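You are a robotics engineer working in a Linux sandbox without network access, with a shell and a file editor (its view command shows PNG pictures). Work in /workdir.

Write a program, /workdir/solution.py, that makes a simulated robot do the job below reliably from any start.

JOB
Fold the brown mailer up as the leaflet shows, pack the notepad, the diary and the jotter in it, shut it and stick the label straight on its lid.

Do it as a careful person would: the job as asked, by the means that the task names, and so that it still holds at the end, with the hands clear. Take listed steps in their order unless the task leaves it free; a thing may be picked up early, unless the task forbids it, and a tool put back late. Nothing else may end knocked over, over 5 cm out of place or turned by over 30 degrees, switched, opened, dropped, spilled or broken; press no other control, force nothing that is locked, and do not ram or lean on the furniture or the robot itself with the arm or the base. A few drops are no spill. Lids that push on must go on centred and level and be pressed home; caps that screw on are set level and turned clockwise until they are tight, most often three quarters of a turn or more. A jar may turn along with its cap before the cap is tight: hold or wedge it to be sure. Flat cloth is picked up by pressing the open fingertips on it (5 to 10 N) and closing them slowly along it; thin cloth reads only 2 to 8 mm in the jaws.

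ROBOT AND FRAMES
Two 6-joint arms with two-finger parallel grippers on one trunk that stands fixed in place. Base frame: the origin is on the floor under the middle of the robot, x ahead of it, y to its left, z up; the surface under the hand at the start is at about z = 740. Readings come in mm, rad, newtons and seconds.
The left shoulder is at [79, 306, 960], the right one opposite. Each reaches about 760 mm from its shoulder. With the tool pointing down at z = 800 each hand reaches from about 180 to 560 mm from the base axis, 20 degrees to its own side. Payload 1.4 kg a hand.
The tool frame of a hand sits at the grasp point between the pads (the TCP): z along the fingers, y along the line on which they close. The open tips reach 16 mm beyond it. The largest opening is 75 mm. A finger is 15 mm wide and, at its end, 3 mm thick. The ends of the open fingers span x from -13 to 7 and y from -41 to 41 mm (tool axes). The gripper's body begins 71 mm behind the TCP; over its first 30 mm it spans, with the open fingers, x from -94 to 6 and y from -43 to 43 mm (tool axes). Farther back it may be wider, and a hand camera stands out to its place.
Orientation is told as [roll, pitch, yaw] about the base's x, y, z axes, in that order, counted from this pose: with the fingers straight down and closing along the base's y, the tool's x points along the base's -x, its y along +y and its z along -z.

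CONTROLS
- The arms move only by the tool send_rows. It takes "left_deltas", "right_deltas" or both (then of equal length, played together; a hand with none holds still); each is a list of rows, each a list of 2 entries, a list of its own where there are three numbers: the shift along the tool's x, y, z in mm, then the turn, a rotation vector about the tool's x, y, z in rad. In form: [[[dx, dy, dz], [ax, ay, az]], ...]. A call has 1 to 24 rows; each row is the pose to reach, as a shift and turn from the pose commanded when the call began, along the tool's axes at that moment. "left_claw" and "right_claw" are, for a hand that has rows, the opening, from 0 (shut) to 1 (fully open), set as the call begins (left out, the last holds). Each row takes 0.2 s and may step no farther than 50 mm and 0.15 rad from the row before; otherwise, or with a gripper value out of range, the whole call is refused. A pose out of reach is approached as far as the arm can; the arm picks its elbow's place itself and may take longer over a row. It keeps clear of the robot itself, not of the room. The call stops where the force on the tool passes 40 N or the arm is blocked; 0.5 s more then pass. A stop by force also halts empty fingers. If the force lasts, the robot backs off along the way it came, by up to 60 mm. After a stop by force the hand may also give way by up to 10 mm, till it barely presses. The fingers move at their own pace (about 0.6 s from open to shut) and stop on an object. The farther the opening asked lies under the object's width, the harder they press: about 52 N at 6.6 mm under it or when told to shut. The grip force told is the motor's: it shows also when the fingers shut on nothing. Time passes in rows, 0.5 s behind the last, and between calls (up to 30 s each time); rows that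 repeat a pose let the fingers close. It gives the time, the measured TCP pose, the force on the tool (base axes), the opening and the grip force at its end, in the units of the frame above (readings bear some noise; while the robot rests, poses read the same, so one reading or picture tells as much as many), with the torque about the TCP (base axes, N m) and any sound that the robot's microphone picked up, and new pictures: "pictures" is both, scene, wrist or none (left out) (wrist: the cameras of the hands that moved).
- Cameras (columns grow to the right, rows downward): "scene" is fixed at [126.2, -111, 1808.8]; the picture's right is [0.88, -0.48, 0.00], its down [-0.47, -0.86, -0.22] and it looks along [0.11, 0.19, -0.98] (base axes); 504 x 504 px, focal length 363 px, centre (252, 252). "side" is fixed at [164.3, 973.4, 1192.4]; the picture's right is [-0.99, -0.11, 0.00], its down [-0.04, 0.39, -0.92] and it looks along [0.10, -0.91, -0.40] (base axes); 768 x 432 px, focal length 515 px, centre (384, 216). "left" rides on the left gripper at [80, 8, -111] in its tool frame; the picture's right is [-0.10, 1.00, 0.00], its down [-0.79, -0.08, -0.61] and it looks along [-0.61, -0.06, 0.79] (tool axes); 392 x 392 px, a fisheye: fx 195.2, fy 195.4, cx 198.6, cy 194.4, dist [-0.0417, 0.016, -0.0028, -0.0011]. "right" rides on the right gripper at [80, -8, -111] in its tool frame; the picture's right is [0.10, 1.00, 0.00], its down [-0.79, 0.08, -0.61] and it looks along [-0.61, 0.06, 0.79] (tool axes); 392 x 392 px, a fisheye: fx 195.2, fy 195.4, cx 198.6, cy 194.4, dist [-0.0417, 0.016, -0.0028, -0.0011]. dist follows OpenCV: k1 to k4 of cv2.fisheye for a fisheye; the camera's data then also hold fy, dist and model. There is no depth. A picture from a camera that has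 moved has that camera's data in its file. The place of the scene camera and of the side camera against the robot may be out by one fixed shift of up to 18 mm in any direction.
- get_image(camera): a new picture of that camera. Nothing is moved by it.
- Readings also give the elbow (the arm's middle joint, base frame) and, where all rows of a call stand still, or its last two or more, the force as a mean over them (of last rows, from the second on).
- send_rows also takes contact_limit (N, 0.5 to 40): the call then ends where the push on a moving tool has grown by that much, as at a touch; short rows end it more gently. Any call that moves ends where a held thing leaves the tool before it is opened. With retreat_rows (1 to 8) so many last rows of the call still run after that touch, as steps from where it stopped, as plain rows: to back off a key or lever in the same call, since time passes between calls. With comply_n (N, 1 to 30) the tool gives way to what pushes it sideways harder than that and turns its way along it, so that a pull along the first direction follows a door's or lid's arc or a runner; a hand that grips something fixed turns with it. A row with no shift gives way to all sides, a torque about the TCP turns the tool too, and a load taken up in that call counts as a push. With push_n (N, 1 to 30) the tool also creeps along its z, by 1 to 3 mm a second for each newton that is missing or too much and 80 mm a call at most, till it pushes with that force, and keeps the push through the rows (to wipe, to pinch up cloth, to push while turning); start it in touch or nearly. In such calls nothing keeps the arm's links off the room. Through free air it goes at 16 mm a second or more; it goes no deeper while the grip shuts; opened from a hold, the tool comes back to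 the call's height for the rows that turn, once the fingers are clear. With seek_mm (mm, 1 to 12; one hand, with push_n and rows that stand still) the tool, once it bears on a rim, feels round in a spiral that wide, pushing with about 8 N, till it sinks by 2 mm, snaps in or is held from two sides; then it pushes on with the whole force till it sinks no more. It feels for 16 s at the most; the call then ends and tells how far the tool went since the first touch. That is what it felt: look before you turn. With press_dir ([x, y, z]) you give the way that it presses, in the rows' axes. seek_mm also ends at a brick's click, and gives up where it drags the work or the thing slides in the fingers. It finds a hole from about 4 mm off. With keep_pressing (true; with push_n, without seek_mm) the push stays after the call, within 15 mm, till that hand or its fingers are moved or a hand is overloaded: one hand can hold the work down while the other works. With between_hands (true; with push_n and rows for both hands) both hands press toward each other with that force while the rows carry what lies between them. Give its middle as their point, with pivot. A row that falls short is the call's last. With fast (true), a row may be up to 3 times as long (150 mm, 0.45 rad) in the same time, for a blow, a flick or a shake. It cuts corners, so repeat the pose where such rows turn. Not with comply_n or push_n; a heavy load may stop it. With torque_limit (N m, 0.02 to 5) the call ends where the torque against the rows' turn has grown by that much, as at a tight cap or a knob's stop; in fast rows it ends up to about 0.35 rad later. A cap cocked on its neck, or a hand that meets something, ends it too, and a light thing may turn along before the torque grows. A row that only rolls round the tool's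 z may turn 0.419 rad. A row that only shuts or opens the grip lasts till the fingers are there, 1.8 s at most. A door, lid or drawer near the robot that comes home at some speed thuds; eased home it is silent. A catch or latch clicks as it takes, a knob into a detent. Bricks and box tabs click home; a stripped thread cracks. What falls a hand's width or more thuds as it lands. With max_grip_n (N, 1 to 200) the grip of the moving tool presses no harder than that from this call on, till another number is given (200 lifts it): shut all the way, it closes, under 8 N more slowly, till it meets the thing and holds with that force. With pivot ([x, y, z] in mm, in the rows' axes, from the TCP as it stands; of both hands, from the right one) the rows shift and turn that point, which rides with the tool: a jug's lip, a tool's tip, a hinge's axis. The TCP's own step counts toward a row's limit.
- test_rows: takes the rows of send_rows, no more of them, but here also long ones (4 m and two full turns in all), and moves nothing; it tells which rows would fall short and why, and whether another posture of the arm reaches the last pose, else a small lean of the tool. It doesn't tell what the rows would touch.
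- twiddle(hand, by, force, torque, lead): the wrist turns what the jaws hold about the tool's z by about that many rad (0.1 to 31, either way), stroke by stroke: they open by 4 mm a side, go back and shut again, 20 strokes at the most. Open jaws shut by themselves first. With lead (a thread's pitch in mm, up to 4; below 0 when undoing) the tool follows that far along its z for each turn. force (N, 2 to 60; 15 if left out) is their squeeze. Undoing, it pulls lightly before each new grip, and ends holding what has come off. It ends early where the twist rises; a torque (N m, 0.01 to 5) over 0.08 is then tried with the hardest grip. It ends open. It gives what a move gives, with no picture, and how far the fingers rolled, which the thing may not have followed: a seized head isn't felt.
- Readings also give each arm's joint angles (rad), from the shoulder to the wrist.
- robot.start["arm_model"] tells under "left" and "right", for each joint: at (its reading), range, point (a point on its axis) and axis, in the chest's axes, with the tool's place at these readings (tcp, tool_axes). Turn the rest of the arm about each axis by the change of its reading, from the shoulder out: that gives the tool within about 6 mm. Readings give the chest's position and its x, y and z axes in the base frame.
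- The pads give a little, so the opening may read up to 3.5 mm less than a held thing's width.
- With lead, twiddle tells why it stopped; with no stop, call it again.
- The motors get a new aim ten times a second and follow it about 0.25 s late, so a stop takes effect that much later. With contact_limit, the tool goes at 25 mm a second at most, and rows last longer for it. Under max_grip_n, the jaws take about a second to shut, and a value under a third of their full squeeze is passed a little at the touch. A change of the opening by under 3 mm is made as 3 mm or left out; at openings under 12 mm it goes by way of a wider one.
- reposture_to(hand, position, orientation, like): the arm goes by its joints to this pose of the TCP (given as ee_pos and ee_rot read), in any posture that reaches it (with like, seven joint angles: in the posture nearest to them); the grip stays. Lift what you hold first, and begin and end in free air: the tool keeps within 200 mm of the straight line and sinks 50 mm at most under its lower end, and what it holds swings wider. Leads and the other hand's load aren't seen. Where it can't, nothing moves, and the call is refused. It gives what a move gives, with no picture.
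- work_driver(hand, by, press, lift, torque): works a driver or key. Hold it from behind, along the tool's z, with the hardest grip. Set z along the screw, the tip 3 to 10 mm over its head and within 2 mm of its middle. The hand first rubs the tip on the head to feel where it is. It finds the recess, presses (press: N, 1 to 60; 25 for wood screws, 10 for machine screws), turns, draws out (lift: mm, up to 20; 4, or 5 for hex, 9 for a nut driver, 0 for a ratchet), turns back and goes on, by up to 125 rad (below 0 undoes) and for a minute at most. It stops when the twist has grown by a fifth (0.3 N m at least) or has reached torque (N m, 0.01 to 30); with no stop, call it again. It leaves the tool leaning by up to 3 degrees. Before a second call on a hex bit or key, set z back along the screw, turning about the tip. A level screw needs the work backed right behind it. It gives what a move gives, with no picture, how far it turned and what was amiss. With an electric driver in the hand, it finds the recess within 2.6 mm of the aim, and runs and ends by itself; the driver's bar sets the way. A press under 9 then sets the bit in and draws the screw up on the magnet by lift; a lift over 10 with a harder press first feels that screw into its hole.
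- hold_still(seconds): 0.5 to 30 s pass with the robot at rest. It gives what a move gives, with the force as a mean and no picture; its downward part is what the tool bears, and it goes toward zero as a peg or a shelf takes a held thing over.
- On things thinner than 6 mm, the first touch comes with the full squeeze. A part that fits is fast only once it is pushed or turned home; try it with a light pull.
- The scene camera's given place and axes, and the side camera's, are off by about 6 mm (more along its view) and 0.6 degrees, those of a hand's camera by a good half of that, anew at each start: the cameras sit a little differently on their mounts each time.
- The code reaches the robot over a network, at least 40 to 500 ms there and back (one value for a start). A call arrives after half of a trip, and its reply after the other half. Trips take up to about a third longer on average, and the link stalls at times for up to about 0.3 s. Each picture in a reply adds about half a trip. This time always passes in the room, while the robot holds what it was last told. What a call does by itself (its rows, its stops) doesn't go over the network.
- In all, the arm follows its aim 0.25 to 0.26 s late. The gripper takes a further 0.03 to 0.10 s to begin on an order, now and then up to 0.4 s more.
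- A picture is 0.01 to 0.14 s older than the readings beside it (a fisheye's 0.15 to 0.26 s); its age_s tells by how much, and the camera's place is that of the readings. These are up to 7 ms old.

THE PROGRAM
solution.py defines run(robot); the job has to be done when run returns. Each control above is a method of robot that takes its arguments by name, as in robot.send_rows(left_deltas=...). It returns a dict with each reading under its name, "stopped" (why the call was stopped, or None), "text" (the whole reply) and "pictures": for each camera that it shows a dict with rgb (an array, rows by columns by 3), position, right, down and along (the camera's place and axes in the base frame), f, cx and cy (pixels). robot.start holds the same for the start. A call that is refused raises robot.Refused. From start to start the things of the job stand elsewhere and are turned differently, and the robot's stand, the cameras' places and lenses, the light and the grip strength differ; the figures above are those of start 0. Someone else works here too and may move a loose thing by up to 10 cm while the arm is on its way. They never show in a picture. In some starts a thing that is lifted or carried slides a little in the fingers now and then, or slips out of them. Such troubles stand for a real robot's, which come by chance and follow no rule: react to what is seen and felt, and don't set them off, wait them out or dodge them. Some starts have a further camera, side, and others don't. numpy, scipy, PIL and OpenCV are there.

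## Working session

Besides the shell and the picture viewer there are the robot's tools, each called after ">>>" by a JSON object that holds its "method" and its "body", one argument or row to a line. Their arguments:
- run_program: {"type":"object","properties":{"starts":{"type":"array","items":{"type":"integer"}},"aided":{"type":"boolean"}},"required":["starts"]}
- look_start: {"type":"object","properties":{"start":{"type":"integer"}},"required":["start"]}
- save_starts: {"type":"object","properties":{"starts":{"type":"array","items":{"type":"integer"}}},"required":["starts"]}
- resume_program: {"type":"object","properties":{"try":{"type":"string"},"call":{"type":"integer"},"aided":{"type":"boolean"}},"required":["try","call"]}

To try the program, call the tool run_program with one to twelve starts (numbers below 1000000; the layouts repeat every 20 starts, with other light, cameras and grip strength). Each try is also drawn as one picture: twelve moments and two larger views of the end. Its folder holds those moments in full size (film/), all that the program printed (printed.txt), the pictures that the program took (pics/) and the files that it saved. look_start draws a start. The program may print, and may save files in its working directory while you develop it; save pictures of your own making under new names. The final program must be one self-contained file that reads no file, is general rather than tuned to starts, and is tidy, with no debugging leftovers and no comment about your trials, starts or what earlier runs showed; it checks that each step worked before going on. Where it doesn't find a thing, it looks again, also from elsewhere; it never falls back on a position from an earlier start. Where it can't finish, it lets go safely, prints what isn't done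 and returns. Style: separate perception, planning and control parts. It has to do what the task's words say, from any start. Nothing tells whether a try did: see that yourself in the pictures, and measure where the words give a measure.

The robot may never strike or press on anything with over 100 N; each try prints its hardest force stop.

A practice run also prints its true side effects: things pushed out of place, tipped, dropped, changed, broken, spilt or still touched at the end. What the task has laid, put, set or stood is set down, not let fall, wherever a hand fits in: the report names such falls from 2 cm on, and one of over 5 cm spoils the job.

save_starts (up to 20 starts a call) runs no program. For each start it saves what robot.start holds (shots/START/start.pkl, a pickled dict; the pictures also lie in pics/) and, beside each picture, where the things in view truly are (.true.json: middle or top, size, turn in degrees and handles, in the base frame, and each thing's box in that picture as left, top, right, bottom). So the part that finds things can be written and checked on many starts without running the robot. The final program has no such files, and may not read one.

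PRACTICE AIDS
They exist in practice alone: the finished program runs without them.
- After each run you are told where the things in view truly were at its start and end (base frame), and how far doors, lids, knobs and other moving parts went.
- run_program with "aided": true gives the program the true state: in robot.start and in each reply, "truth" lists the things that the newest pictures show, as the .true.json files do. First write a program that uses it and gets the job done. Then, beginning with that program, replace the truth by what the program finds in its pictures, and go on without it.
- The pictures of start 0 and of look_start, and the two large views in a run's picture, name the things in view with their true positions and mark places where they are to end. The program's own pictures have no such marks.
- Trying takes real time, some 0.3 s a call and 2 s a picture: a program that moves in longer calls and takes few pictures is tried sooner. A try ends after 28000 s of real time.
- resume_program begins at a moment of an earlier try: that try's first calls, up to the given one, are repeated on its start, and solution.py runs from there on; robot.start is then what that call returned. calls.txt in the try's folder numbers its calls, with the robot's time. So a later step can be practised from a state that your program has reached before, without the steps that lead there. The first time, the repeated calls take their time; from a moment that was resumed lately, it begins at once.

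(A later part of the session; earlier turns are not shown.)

```bash
cd /workdir && ls && wc -l src/* && cat harness.py && cat solution.py
```

```text
__pycache__
build.py
cal11.pkl
cal15.pkl
cal4.pkl
clr.py
col.py
dev.py
dry.py
dryall
geo0.py
harness.py
harness_ctx9.py
harness_old.py
ik.py
lg
lib.py
lib_ctx9.py
mont.py
o1
o2
pics
runs
shots
solution.py
src
src_ctx9
src_old
start0
surveys.pkl
t1.py
t10.py
t11.py
t12.py
t13.py
t14.py
t15.py
t16.py
t17.py
t18.py
t19.py
t2.py
t20.py
t21.py
t22.py
t23.py
t24.py
t25.py
t26.py
t27.py
t28.py
t29.py
t3.py
t30.py
t31.py
t32.py
t33.py
t34.py
t35.py
t36.py
t37.py
t38.py
t39.py
t4.py
t40.py
t41.py
t42.py
t43.py
t5.py
t6.py
t7.py
t8.py
t9.py
tl.py
v
  190 src/a_geometry.py
  146 src/b_arm.py
  194 src/c_vision.py
  280 src/d_scene.py
  189 src/e_planning.py
  145 src/f_control.py
  211 src/g_worker.py
  341 src/h_folder.py
  125 src/i_packer.py
  115 src/j_lid.py
   70 src/k_label.py
   35 src/l_run.py
 2041 total
import sys,pickle,glob,cv2,os,time,inspect,traceback,numpy as np
import lib
from lib import *
L,R=HANDS
class Job:
    def __init__(s,robot): s.rig=Rig(robot); s.scene=Scene(s.rig); s.offset=Pose(); s.tf={}; s.tb=None
    def __call__(s,W): return W(s.rig,s.scene)
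class Rec:
    """dev wrapper: counts calls, logs, keeps pictures with truth"""
    def __init__(s,robot,n=0):
        s.rb=robot; s.start=robot.start; s.Refused=robot.Refused; s.n=n; s.T=[]; s.job=None; s.tag=''
    def _do(s,name,kw):
        if s.job is not None and name!='get_image': dump(s.job,f'ck/{s.n}.pkl')
        r=getattr(s.rb,name)(**kw); s.n+=1; s.last=r
        for c,p in (r.get('pictures') or {}).items():
            cv2.imwrite(f'pics/p{s.n:03d}{s.tag}_{c}.png',p['rgb'][...,::-1])
            pickle.dump(dict(pic=p,truth=r.get('truth'),box=s.job.scene.box,folds=dict(s.job.scene.folds),where=stack()),open(f'pics/p{s.n:03d}_{c}.pkl','wb'))
        if r.get('pictures'): s.T+=r.get('truth') or []
        if name=='send_rows':
            ex=[l for l in r['text'].split('\n') if l and not l.startswith(('time_s','left_','right_','chest','stops so far')) and 'allow a turn' not in l]
            if ex: print(f'   [{s.n}] {"/".join(stack()[:2])}:',' | '.join(ex)[:170])
        return r
    def __getattr__(s,name): return lambda **kw:s._do(name,kw)
SKIP={'move','grip','<lambda>','repeat','fold','attempt','_send','_do','picture','look','<listcomp>','send','stack','run','go','locate','_locate','flow','<genexpr>','<module>','w','snap','see'}
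def stack(): return [f.function for f in inspect.stack(0) if f.function not in SKIP and f.filename.endswith(('lib.py','solution.py'))]
def dump(job,f):
    os.makedirs('ck',exist_ok=True); rec=job.rig.robot; job.rig.robot=None; pickle.dump((rec.n,job),open(f,'wb')); job.rig.robot=rec
J=[]
def setup(robot,resume=None):
    sys.stdout=open('log.txt','w',buffering=1); np.set_printoptions(precision=0,suppress=True,linewidth=200); os.makedirs('pics',exist_ok=True)
    if resume:
        f=f'ck/{resume[1]}' if isinstance(resume[1],int) else f'ck_{resume[1]}'
        n,job=pickle.load(open(glob.glob(f'/workdir/runs/{resume[0]}*/{f}.pkl')[0],'rb')); rec=Rec(robot,n); job.rig.robot=rec
        print('resumed at',n,'off',round(np.linalg.norm(np.array(robot.start['left_ee_pos'])-job.rig['left'].reading.p),1))
    else:
        rec=Rec(robot); job=Job(rec)
    rec.job=job; J[:]=[job]
    return job
def guard(f):
    def run(robot):
        try: f(robot)
        except Exception as e:
            tb=traceback.extract_tb(e.__traceback__); print('EXC',type(e).__name__,str(e)[:160],[(t.name,t.lineno) for t in tb if t.name not in SKIP][-4:])
            if J:
                try: show(J[0],'at exc'); see(J[0],'exc',('side','scene','left','right'))
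                except Exception as e2: print(e2)
        print('END')
    return run
def flow(job,first=0,last=99):
    for i,(name,W,step) in enumerate(STEPS):
        if first<=i<=last:
            print(f'== {i} {step.__name__} @{job.rig.robot.n}'); dump(job,f'ck_{i}.pkl'); step(job(W))
            if i==0: align(job); S=Stations(job.scene); print('  stations',S.raising.p[:2],S.folding.p[:2],S.rolling.p[:2],S.packing.p[:2])
    dump(job,f'ck_{min(last+1,len(STEPS))}.pkl'); print(f'== done @{job.rig.robot.n} cpu {time.process_time():.0f}')
def show(job,tag='',hands=HANDS):
    o=[]; box=job.scene.box or Pose()
    for h in hands:
        a=job.rig[h]; B=box.inv(); t=B(a.tip(a.aim.point))
        o.append(f"{h[0]} {t} e{t-B(a.aim.place)} F{box.R.T@a.force} w{a.width:.0f}")
    print(f' [{job.rig.robot.n}] {tag}',' | '.join(o).replace('.','').replace('  ',' ').replace('[ ','['))
SH={'front wall':'front','back wall':'back','lid':'lid'}
for h in HANDS:
    for a,b in (('front ear','front ear'),('back ear','back ear'),('outer wall','outer'),('wall top','top'),('inner wall','inner'),('lid wing','wing')): SH[f'{h} {a}']=f'{h} {b}'
def tfolds(truth): return {SH.get(t['name'][13:],'tuck' if 'now' in t else None):t['now'] for t in truth or [] if 'now' in t}
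def ab(n): return n if ' ' not in n else n[0].upper()+''.join(w[0] for w in n.split()[1:])
def brief(f): return ' '.join(f"{ab(n)}={a:.0f}" for n,a in sorted(f.items()))
CEN={'back':(88,0),'front':(-87.7,0),'lid':(174.2,0),'tuck':(257,0),'floor':(0,0)}
for h,s in SIDE.items():
    for n,c in (('back ear',(86.7,131)),('front ear',(-86.7,131)),('inner',(0,201.5)),('wing',(175.6,118.5)),('outer',(0,137.4)),('top',(0,169.8))): CEN[f'{h} {n}']=(c[0],s*c[1])
def tstate(T,box,folds):
    seen=tfolds(T); miss=[n for n in CREASES if n not in seen]; obs={}
    for t in T:
        if 'now' in t: obs[SH.get(t['name'][13:],'tuck')]=t
        if t['name']=='brown mailer': obs['floor']=t
    def st(x): return Pose(box.p+x[:3],rot(x[3:6]*.01)@box.R),dict(seen,**{n:folds.get(n,0)+a for n,a in zip(miss,x[6:])})
    def res(x):
        B,f=st(x); P=panel_poses(f); r=[x[6:]*.01,x[:6]*1e-4]
        for n,t in obs.items():
            r.append((B@P[n])((*CEN[n],1.5))-t['centre']-vec(0,0,.5))
            if n!='floor': r.append(50*((B@P[n]).R@vec(*PANELS[n][2],0)-t['axis']))
        return np.concatenate(r)
    return st(least_squares(res,np.zeros(6+len(miss))).x)
def truth(job,T):
    """true box (model frame, as locate gives it), tilt, roll, folds seen"""
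    B,f=tstate(T,job.offset.inv()@job.scene.box,job.tf); B=job.offset@B; v=B.R[:,1]; yaw=np.degrees(np.arctan2(-v[0],v[1]))
    u=rz(-yaw)@B.R[:,0]; tilt=np.degrees(np.arctan2(-u[2],u[0]))
    return on_table(*(B((59,0,1.5))[:2]-rz(yaw)[:2,0]*(59+1.5*np.sin(np.radians(tilt)))),yaw),tilt,np.degrees(np.arcsin(v[2])),f,tfolds(T)
def report(job,T,tag):
    if not tfolds(T): return print('  ',tag,'no truth')
    B,tilt,roll,f,seen=truth(job,T); sc=job.scene; e=B.inv()@sc.box
    ch={n:a for n,a in seen.items() if abs(a-job.tf.get(n,0))>2.5}; job.tf={**job.tf,**seen}
    err={n:sc.folds[n] for n,a in seen.items() if abs(sc.folds[n]-a)>6}
    if abs(sc.folds['tilt']-tilt)>3: err['tilt']=sc.folds['tilt']
    print(f'  [{job.rig.robot.n}] {tag} ({B.p[0]:.0f},{B.p[1]:.0f},{B.yaw:.0f})'+(f' tilt{tilt:.0f}' if abs(tilt)>2 else '')+(f' roll{roll:.0f}' if abs(roll)>2 else ''),brief(ch),
          (f'ERR({e.p[0]:.0f},{e.p[1]:.0f},{e.yaw:.0f})' if np.linalg.norm(e.p)>2.5 or abs(e.yaw)>1.2 else ''),('THINKS '+brief(err)) if err and tag.startswith('loc') else '',f'm{sc.match:.2f}' if getattr(sc,'match',1)<.33 else '')
def see(job,tag,cams=('side','scene')):
    rec=job.rig.robot; rec.tag='_'+tag; rec.T=[]
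    for c in cams:
        if c in job.rig.gains: rec.get_image(camera=c)
    rec.tag=''; report(job,rec.T,tag); return {t['name']:t for t in rec.T}
_loc=Scene.locate
def _locate(sc,*a,**k):
    rec=sc.rig.robot; rec.T=[]; _loc(sc,*a,**k)
    if rec.T: report(rec.job,rec.T,'loc '+stack()[0])
Scene.locate=_locate
def align(job):
    rec=job.rig.robot; T=rec.T[-60:]
    if not T: return
    B,_=tstate(T,job.scene.box,{}); job.offset=job.scene.box@on_table(*B.p[:2],B.yaw).inv(); N={t['name']:t for t in rec.T}
    print('  offset',(job.offset(B.p)-B.p)[:2],round(job.offset.yaw,1),'errs',[thing(job,N,n,p) for n,p in {**job.scene.books,'label':job.scene.label}.items()])
def thing(job,N,n,p):
    if n not in N: return '?'
    t=N[n]; d=p.p-job.offset(t['centre']); return f"{d[0]:.0f},{d[1]:.0f},{wrap(p.yaw-t['yaw']-job.offset.yaw-90*(n=='label'),180):.0f}"
_sight=Packer.sight
def sight(w,book,*a):
    rec=w.rig.robot; rec.T=[]; before=w.scene.books[book]; r=_sight(w,book,*a); p=w.scene.books[book]
    print(f'  [{rec.n}] {stack()[0]} {book} {p.p[:2]} {p.yaw:.0f} moved {np.linalg.norm(p.p-before.p):.0f} err',thing(rec.job,{t['name']:t for t in rec.T},book,p)); return r
Packer.sight=sight
_pk=Packer.lies_packed
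def packed(w,book,layer):
    rec=w.rig.robot; rec.T=[]; r=_pk(w,book,layer); N={t['name']:t for t in rec.T}; t=N.get(book)
    print(f'  [{rec.n}] packed {book}',r,t and (w.box.inv()(rec.job.offset(t['centre'])),round(wrap(t['yaw']-w.box.yaw-90,180)),t['tilt'])); return r
Packer.lies_packed=packed
def label(job,tag,cams=('scene','side','left')):
    t=see(job,tag,cams).get('label'); B=job.scene.box
    print('     label',t and (B.inv()(job.offset(t['centre'])),round(t['yaw']+90-B.yaw,1),t.get('tilt')))
WATCH={}   # function name -> cameras to look with after each move
_mv=Rig._send
def send(rig,plan,claws,options):
    st=stack()
    try: _mv(rig,plan,claws,options)
    finally:
        hit=[n for n in st if n in WATCH]
        if hit:
            show(rig.robot.job,st[0])
            if WATCH[hit[0]]: see(rig.robot.job,st[0],WATCH[hit[0]])
Rig._send=send
import sys; sys.path.insert(0,'/workdir'); from harness import *
@guard
def run(robot):
    job=setup(robot); flow(job); label(job,'end')
```

```bash
cd /workdir && cat src/a_geometry.py src/b_arm.py
```

```text
"""Fold a roll-end mailer, pack three books into it, shut it and label it.

Lengths are in mm and angles in degrees unless a name says otherwise.  The
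mailer's frame has its origin under the middle of the floor panel, u toward
the lid, v to the left and z up.
"""
import re
from contextlib import suppress

import cv2
import numpy as np
from scipy import ndimage
from scipy.optimize import least_squares, minimize
from scipy.spatial.transform import Rotation

# =============================================================================
# Geometry
# =============================================================================

TABLE_Z = 740.0
HANDS = ("left", "right")
SIDE = {"left": 1, "right": -1}
OTHER = {"left": "right", "right": "left"}
TOOL_DOWN = np.diag([-1.0, 1.0, -1.0])


def vec(*a):
    return np.array(a, float)


def unit(v):
    return np.asarray(v, float) / np.linalg.norm(v)


def rot(w):
    """Rotation matrix of a rotation vector (rad)."""
    x, y, z = w
    angle = (x * x + y * y + z * z) ** 0.5
    if angle < 1e-12:
        return np.eye(3)
    k = np.array([[0, -z, y], [z, 0, -x], [-y, x, 0]]) / angle
    return np.eye(3) + np.sin(angle) * k + (1 - np.cos(angle)) * (k @ k)


def rotvec(matrix):
    return Rotation.from_matrix(matrix).as_rotvec()


def rx(deg):
    return rot((np.radians(deg), 0, 0))


def ry(deg):
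    return rot((0, np.radians(deg), 0))


def rz(deg):
    return rot((0, 0, np.radians(deg)))


def wrap(deg, period=360.0):
    return (deg + period / 2) % period - period / 2


class Pose:
    """A rigid motion: a rotation R, then a shift p."""

    def __init__(self, p=(0, 0, 0), R=None):
        self.p = np.array(p, float)
        self.R = np.eye(3) if R is None else R

    def __matmul__(self, other):
        return Pose(self.p + self.R @ other.p, self.R @ other.R)

    def __call__(self, points):
        return np.asarray(points, float) @ self.R.T + self.p

    def inv(self):
        return Pose(-self.R.T @ self.p, self.R.T)

    def shifted(self, d):
        return Pose(self.p + d, self.R)

    def toward(self, other, share):
        turn = rotvec(self.R.T @ other.R)
        return Pose(self.p + share * (other.p - self.p), self.R @ rot(share * turn))

    def gap(self, other):
        """Distance (mm) and angle (rad) to another pose."""
        return np.linalg.norm(other.p - self.p), np.linalg.norm(rotvec(self.R.T @ other.R))

    @property
    def yaw(self):
        return np.degrees(np.arctan2(self.R[1, 0], self.R[0, 0]))


def on_table(x, y, yaw):
    return Pose((x, y, TABLE_Z), rz(yaw))


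def about(point, R):
    """A turn about an axis through a point."""
    return Pose(point - R @ point, R)


# ---- The die-cut blank ------------------------------------------------------

CARD = 3.0


def arc(u, v, radius, start, end, n=6):
    return [(u + radius * np.cos(a), v + radius * np.sin(a)) for a in np.radians(np.linspace(start, end, n))]


def both_sides(half):
    return half + [(u, -v) for u, v in reversed(half)]


def die_cut():
    """name -> (parent, a point of its crease, the crease's axis, outline), parents first."""
    panels = {
        "floor": (None, None, None, both_sides([(-59, 108.2), (59, 108.2)])),
        "front": ("floor", (-59, 0), (0, 1),
                  both_sides([(-106.5, 0.01), (-107.8, 5), (-111.5, 8.7), (-116.5, 10), (-116.5, 105), (-59, 105)])),
        "back": ("floor", (59, 0), (0, -1), both_sides([(59, 105), (117, 105)])),
        "lid": ("back", (117, 0), (0, -1), both_sides([(117, 97.5), (231, 97.5)])),
        "tuck": ("lid", (231, 0), (0, -1), both_sides([(231, 92.5)] + arc(263.5, 72.5, 20, 90, 0))),
    }
    ear = [(61.5, 105), (61.5, 155), (65, 159.5), (100, 159.5), (114, 135), (115, 105)]
    flaps = {
        "front ear": ("front", 105, [(-u, v) for u, v in ear]),
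        "back ear": ("back", 105, ear),
        "outer": ("floor", 108.2, [(-59, 108.2), (-59, 166.3), (59, 166.3), (59, 108.2)]),
        "top": ("outer", 166.3, [(-56, 166.3), (-56, 173.2), (56, 173.2), (56, 166.3)]),
        "inner": ("top", 173.2, [(-56, 173.2), (-53, 228.5), (53, 228.5), (56, 173.2)]),
        "wing": ("lid", 97.5, [(119.5, 97.5), (125, 113), (135, 126), (150, 137), (169, 146), (207.5, 146),
                               (225, 97.5)]),
    }
    for hand, s in SIDE.items():
        for name, (parent, v, outline) in flaps.items():
            parent = f"{hand} {parent}" if parent in flaps else parent
            panels[f"{hand} {name}"] = (parent, (0, s * v), (s, 0), [(a, s * b) for a, b in outline])
    return panels


PANELS = die_cut()
CREASES = [name for name in PANELS if name != "floor"]


def panel_poses(folds, floor=Pose()):
    """Where each panel's flat coordinates go at these crease angles."""
    poses = {}
    for name, (parent, point, axis, _) in PANELS.items():
        if parent is None:
            poses[name] = floor
            continue
        poses[name] = poses[parent]
        if folds.get(name):
            R, pivot = rot(np.radians(folds[name]) * vec(*axis, 0)), vec(*point, CARD / 2)
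            poses[name] = poses[parent] @ Pose(pivot - R @ pivot, R)
    return poses


def rectangle(size):
    return np.asarray(size[:2]) / 2 * np.array([(1, 1), (-1, 1), (-1, -1), (1, -1)])


def laid(pose, points):
    """Points of a pose's xy plane in the base frame."""
    return np.asarray(points, float) @ pose.R[:, :2].T + pose.p


def outline_samples(outline, spacing):
    """Points along a polygon, with the outward normal at each."""
    corners = np.array(outline, float)
    following = np.roll(corners, -1, 0)
    sense = np.sign(np.sum(corners[:, 0] * following[:, 1] - corners[:, 1] * following[:, 0]))
    points, normals = [], []
    for a, b in zip(corners, following):
        length = np.linalg.norm(b - a)
        count = int(round(length / spacing))
        for i in range(count):
            points.append(a + (b - a) * (i + 0.5) / count)
            normals.append(sense * vec(b[1] - a[1], a[0] - b[0]) / length)
    return np.array(points), np.array(normals)


def tipped(box, tilt):
    """The mailer's pose when its floor is raised by tilt about the back crease."""
    return box @ about(vec(59, 0, 0), ry(tilt))


# =============================================================================
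# The arm's model
# =============================================================================

JOINTS = [0, 1, 3, 4, 5, 6]                                  # the third listed joint is a dummy
STIFFNESS = vec(80, 80, 80, 12, 12, 12)                      # N m / rad
FRICTION = np.radians([0.26, 0.75, 0.55, 0.42, 0.44, 0.40])  # how far a moving joint trails its aim
JOINT_MARGIN = vec(0.03, 0.03, 0.25, 0.03, 0.03, 0.03)       # rad kept from the ends of the ranges
TIP = vec(2, 0, 16)                                          # the shut fingertips in the tool's frame
FULL_OPENING = 75.0
NO_FORCE = (0, 0, 0)


def camera_mount(hand):
    s = SIDE[hand]
    axes = np.column_stack([(-0.097 * s, 0.9953, 0), (-0.7875, -0.0767 * s, -0.6115), (-0.6086, -0.0595 * s, 0.7913)])
    return Pose((80.3, 7.9 * s, -111.3), Rotation.from_matrix(axes).as_matrix())


def nudge(x):
    """A small rigid motion from three shifts and three turns."""
    return Pose(x[:3], rot(np.radians(x[3:6])))


class ArmModel:
    """Kinematics of one arm, as its motors tell it and, after calibration, as it truly is.

    errors: joint offsets (6), camera mount (6), arm base (6), sag under gravity (5).
    """

    ERROR_MEAN = np.r_[np.zeros(16), -0.8, 0, 0.05, 0.04, 0.25, 0.5, 0.4]
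    ERROR_SIGMA = np.r_[[1.5] * 6, [3.0] * 3, [0.4] * 3, [4.0] * 3, 1.0, 1.5, 0.5, 0.03, 0.05, 0.15, 0.4, 0.3]

    def __init__(self, start, hand):
        model = start["arm_model"][hand]
        chest = Pose(start["chest position"], np.array(start["chest axes"], float).T)
        self.at = np.array(model["at"])[JOINTS]
        self.low, self.high = np.array(model["range"])[JOINTS].T
        self.points = chest(np.array(model["point"])[JOINTS])
        self.axes = np.array([unit(a) for a in np.array(model["axis"])[JOINTS]]) @ chest.R.T
        self.home = chest @ Pose(model["tcp"], Rotation.from_matrix(np.array(model["tool_axes"]).T).as_matrix())
        self.mount = camera_mount(hand)
        self.errors = self.ERROR_MEAN.copy()

    def chain(self, q):
        """The tool's pose, and a point on and the direction of each joint's axis."""
        R, shift = np.eye(3), np.zeros(3)
        points, axes = np.empty((6, 3)), np.empty((6, 3))
        for i in range(6):
            points[i], axes[i] = R @ self.points[i] + shift, R @ self.axes[i]
            R = R @ rot(self.axes[i] * (q[i] - self.at[i]))
            shift = points[i] - R @ self.points[i]
        return Pose(shift, R) @ self.home, points, axes

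    def told(self, q):
        return self.chain(q)[0]

    def gravity_torque(self, q):
        tool, points, axes = self.chain(q)
        centres = np.array([points[0], (points[1] + points[2]) / 2, (points[2] + points[3]) / 2,
                            points[4], points[5], tool((-40, 0, -85))])
        weights = np.triu(np.ones((6, 6))) * vec(0, 1.3, 1.0, 0.45, 0.4, 0.7) * 9.81e-3
        lever = weights @ centres - weights.sum(1)[:, None] * points
        return lever[:, 0] * axes[:, 1] - lever[:, 1] * axes[:, 0]

    def true(self, q, errors=None, torque=None):
        e = self.errors if errors is None else errors
        torque = self.gravity_torque(q) if torque is None else torque
        sag = np.r_[0, e[18:22] * torque[1:5], e[22] * np.tanh(torque[5] / 0.05)]
        base = Pose(self.points[0]) @ nudge(e[12:18]) @ Pose(-self.points[0])
        return base @ self.told(q + np.radians(e[:6] + sag))

    def camera(self, q, errors=None, torque=None):
        e = self.errors if errors is None else errors
        return self.true(q, e, torque) @ self.mount @ nudge(e[6:12])

    def solve(self, target, seed, forward=None, margin=0.0, point=(0, 0, 0), weight=200.0):
        """Joint angles that bring the tool nearest to a pose; a turn of one rad counts as `weight` mm at `point`."""
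        q, low, high = np.array(seed, float), self.low + margin, self.high - margin
        for _ in range(40):
            tool, points, axes = self.chain(q)
            now = forward(q) if forward else tool
            miss = np.r_[target(point) - now(point), weight * rotvec(target.R @ now.R.T)]
            J = np.hstack([np.cross(axes, tool(point) - points), weight * axes]).T
            pull = J.T @ miss
            J = J * ~((q <= low) & (pull < 0) | (q >= high) & (pull > 0))
            step = J.T @ np.linalg.solve(J @ J.T + 25 * np.eye(6), miss)
            if np.abs(step).max() < 1e-4:
                break
            q = np.clip(q + step * min(1.0, 0.4 / np.abs(step).max()), low, high)
        return q

    def follow(self, aim, seed, leeway):
        """Joint angles for an aim, the hand turned by up to `leeway` (rad) if need be; None if there are none."""
        for weight in (200.0, 30.0):
            q = self.solve(aim.pose, seed, self.true, JOINT_MARGIN, aim.point, weight)
            shift, turn = Pose(self.true(q)(aim.point), self.true(q).R).gap(Pose(aim.place, aim.R))
            if shift < (0.3 if weight > 100 else 2.0) and turn < leeway:
                return q
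        return None

    def reach(self, aim, leeway=0.03):
        """The same, from whichever posture it takes."""
        heading = np.arctan2(*(aim.place - self.points[0])[1::-1])
        seeds = [self.solve(aim.pose, (heading, 0.4, 1.6, 1.0, 1.57, roll), margin=JOINT_MARGIN) for roll in (-1.0, 1.0)]
        return self.follow(aim, min(seeds, key=lambda q: np.dot(self.told(q).gap(aim.pose), (1, 200))), leeway)

    def give(self, q, aim):
        """How far the soft joints must be aimed beyond q to exert the aim's force."""
        tool, points, axes = self.chain(q)
        return np.cross(axes, tool(aim.point) - points) @ aim.force * 1e-3 / STIFFNESS


def hand_axes(yaw=0.0, forward=0.0, left=0.0):
    """The tool turned by yaw about the vertical, its fingers then swung forward and to the left."""
    swing = np.radians(vec(left, -forward, 0))
    return rot(swing) @ rz(yaw) @ TOOL_DOWN


def fingertip(opening):
    """The tip of the finger on the tool's +y side (-y for a negative opening)."""
    return TIP + (0, opening / 2, 0)


class Aim:
    """Where a point of the tool shall be, how the tool is turned, and what force it shall exert there."""

    def __init__(self, place, R, force=NO_FORCE, point=TIP):
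        self.place, self.force, self.point = (np.array(a, float) for a in (place, force, point))
        self.R = R

    @property
    def pose(self):
        return Pose(self.place - self.R @ self.point, self.R)

    def toward(self, other, share):
        here = Pose(self.pose(other.point), self.R).toward(Pose(other.place, other.R), share)
        return Aim(here.p, here.R, self.force + share * (other.force - self.force), other.point)

    def shifted(self, d, force=None):
        return Aim(self.place + d, self.R, self.force if force is None else force, self.point)

    def relaxed(self):
        return self.shifted(0, NO_FORCE)
```

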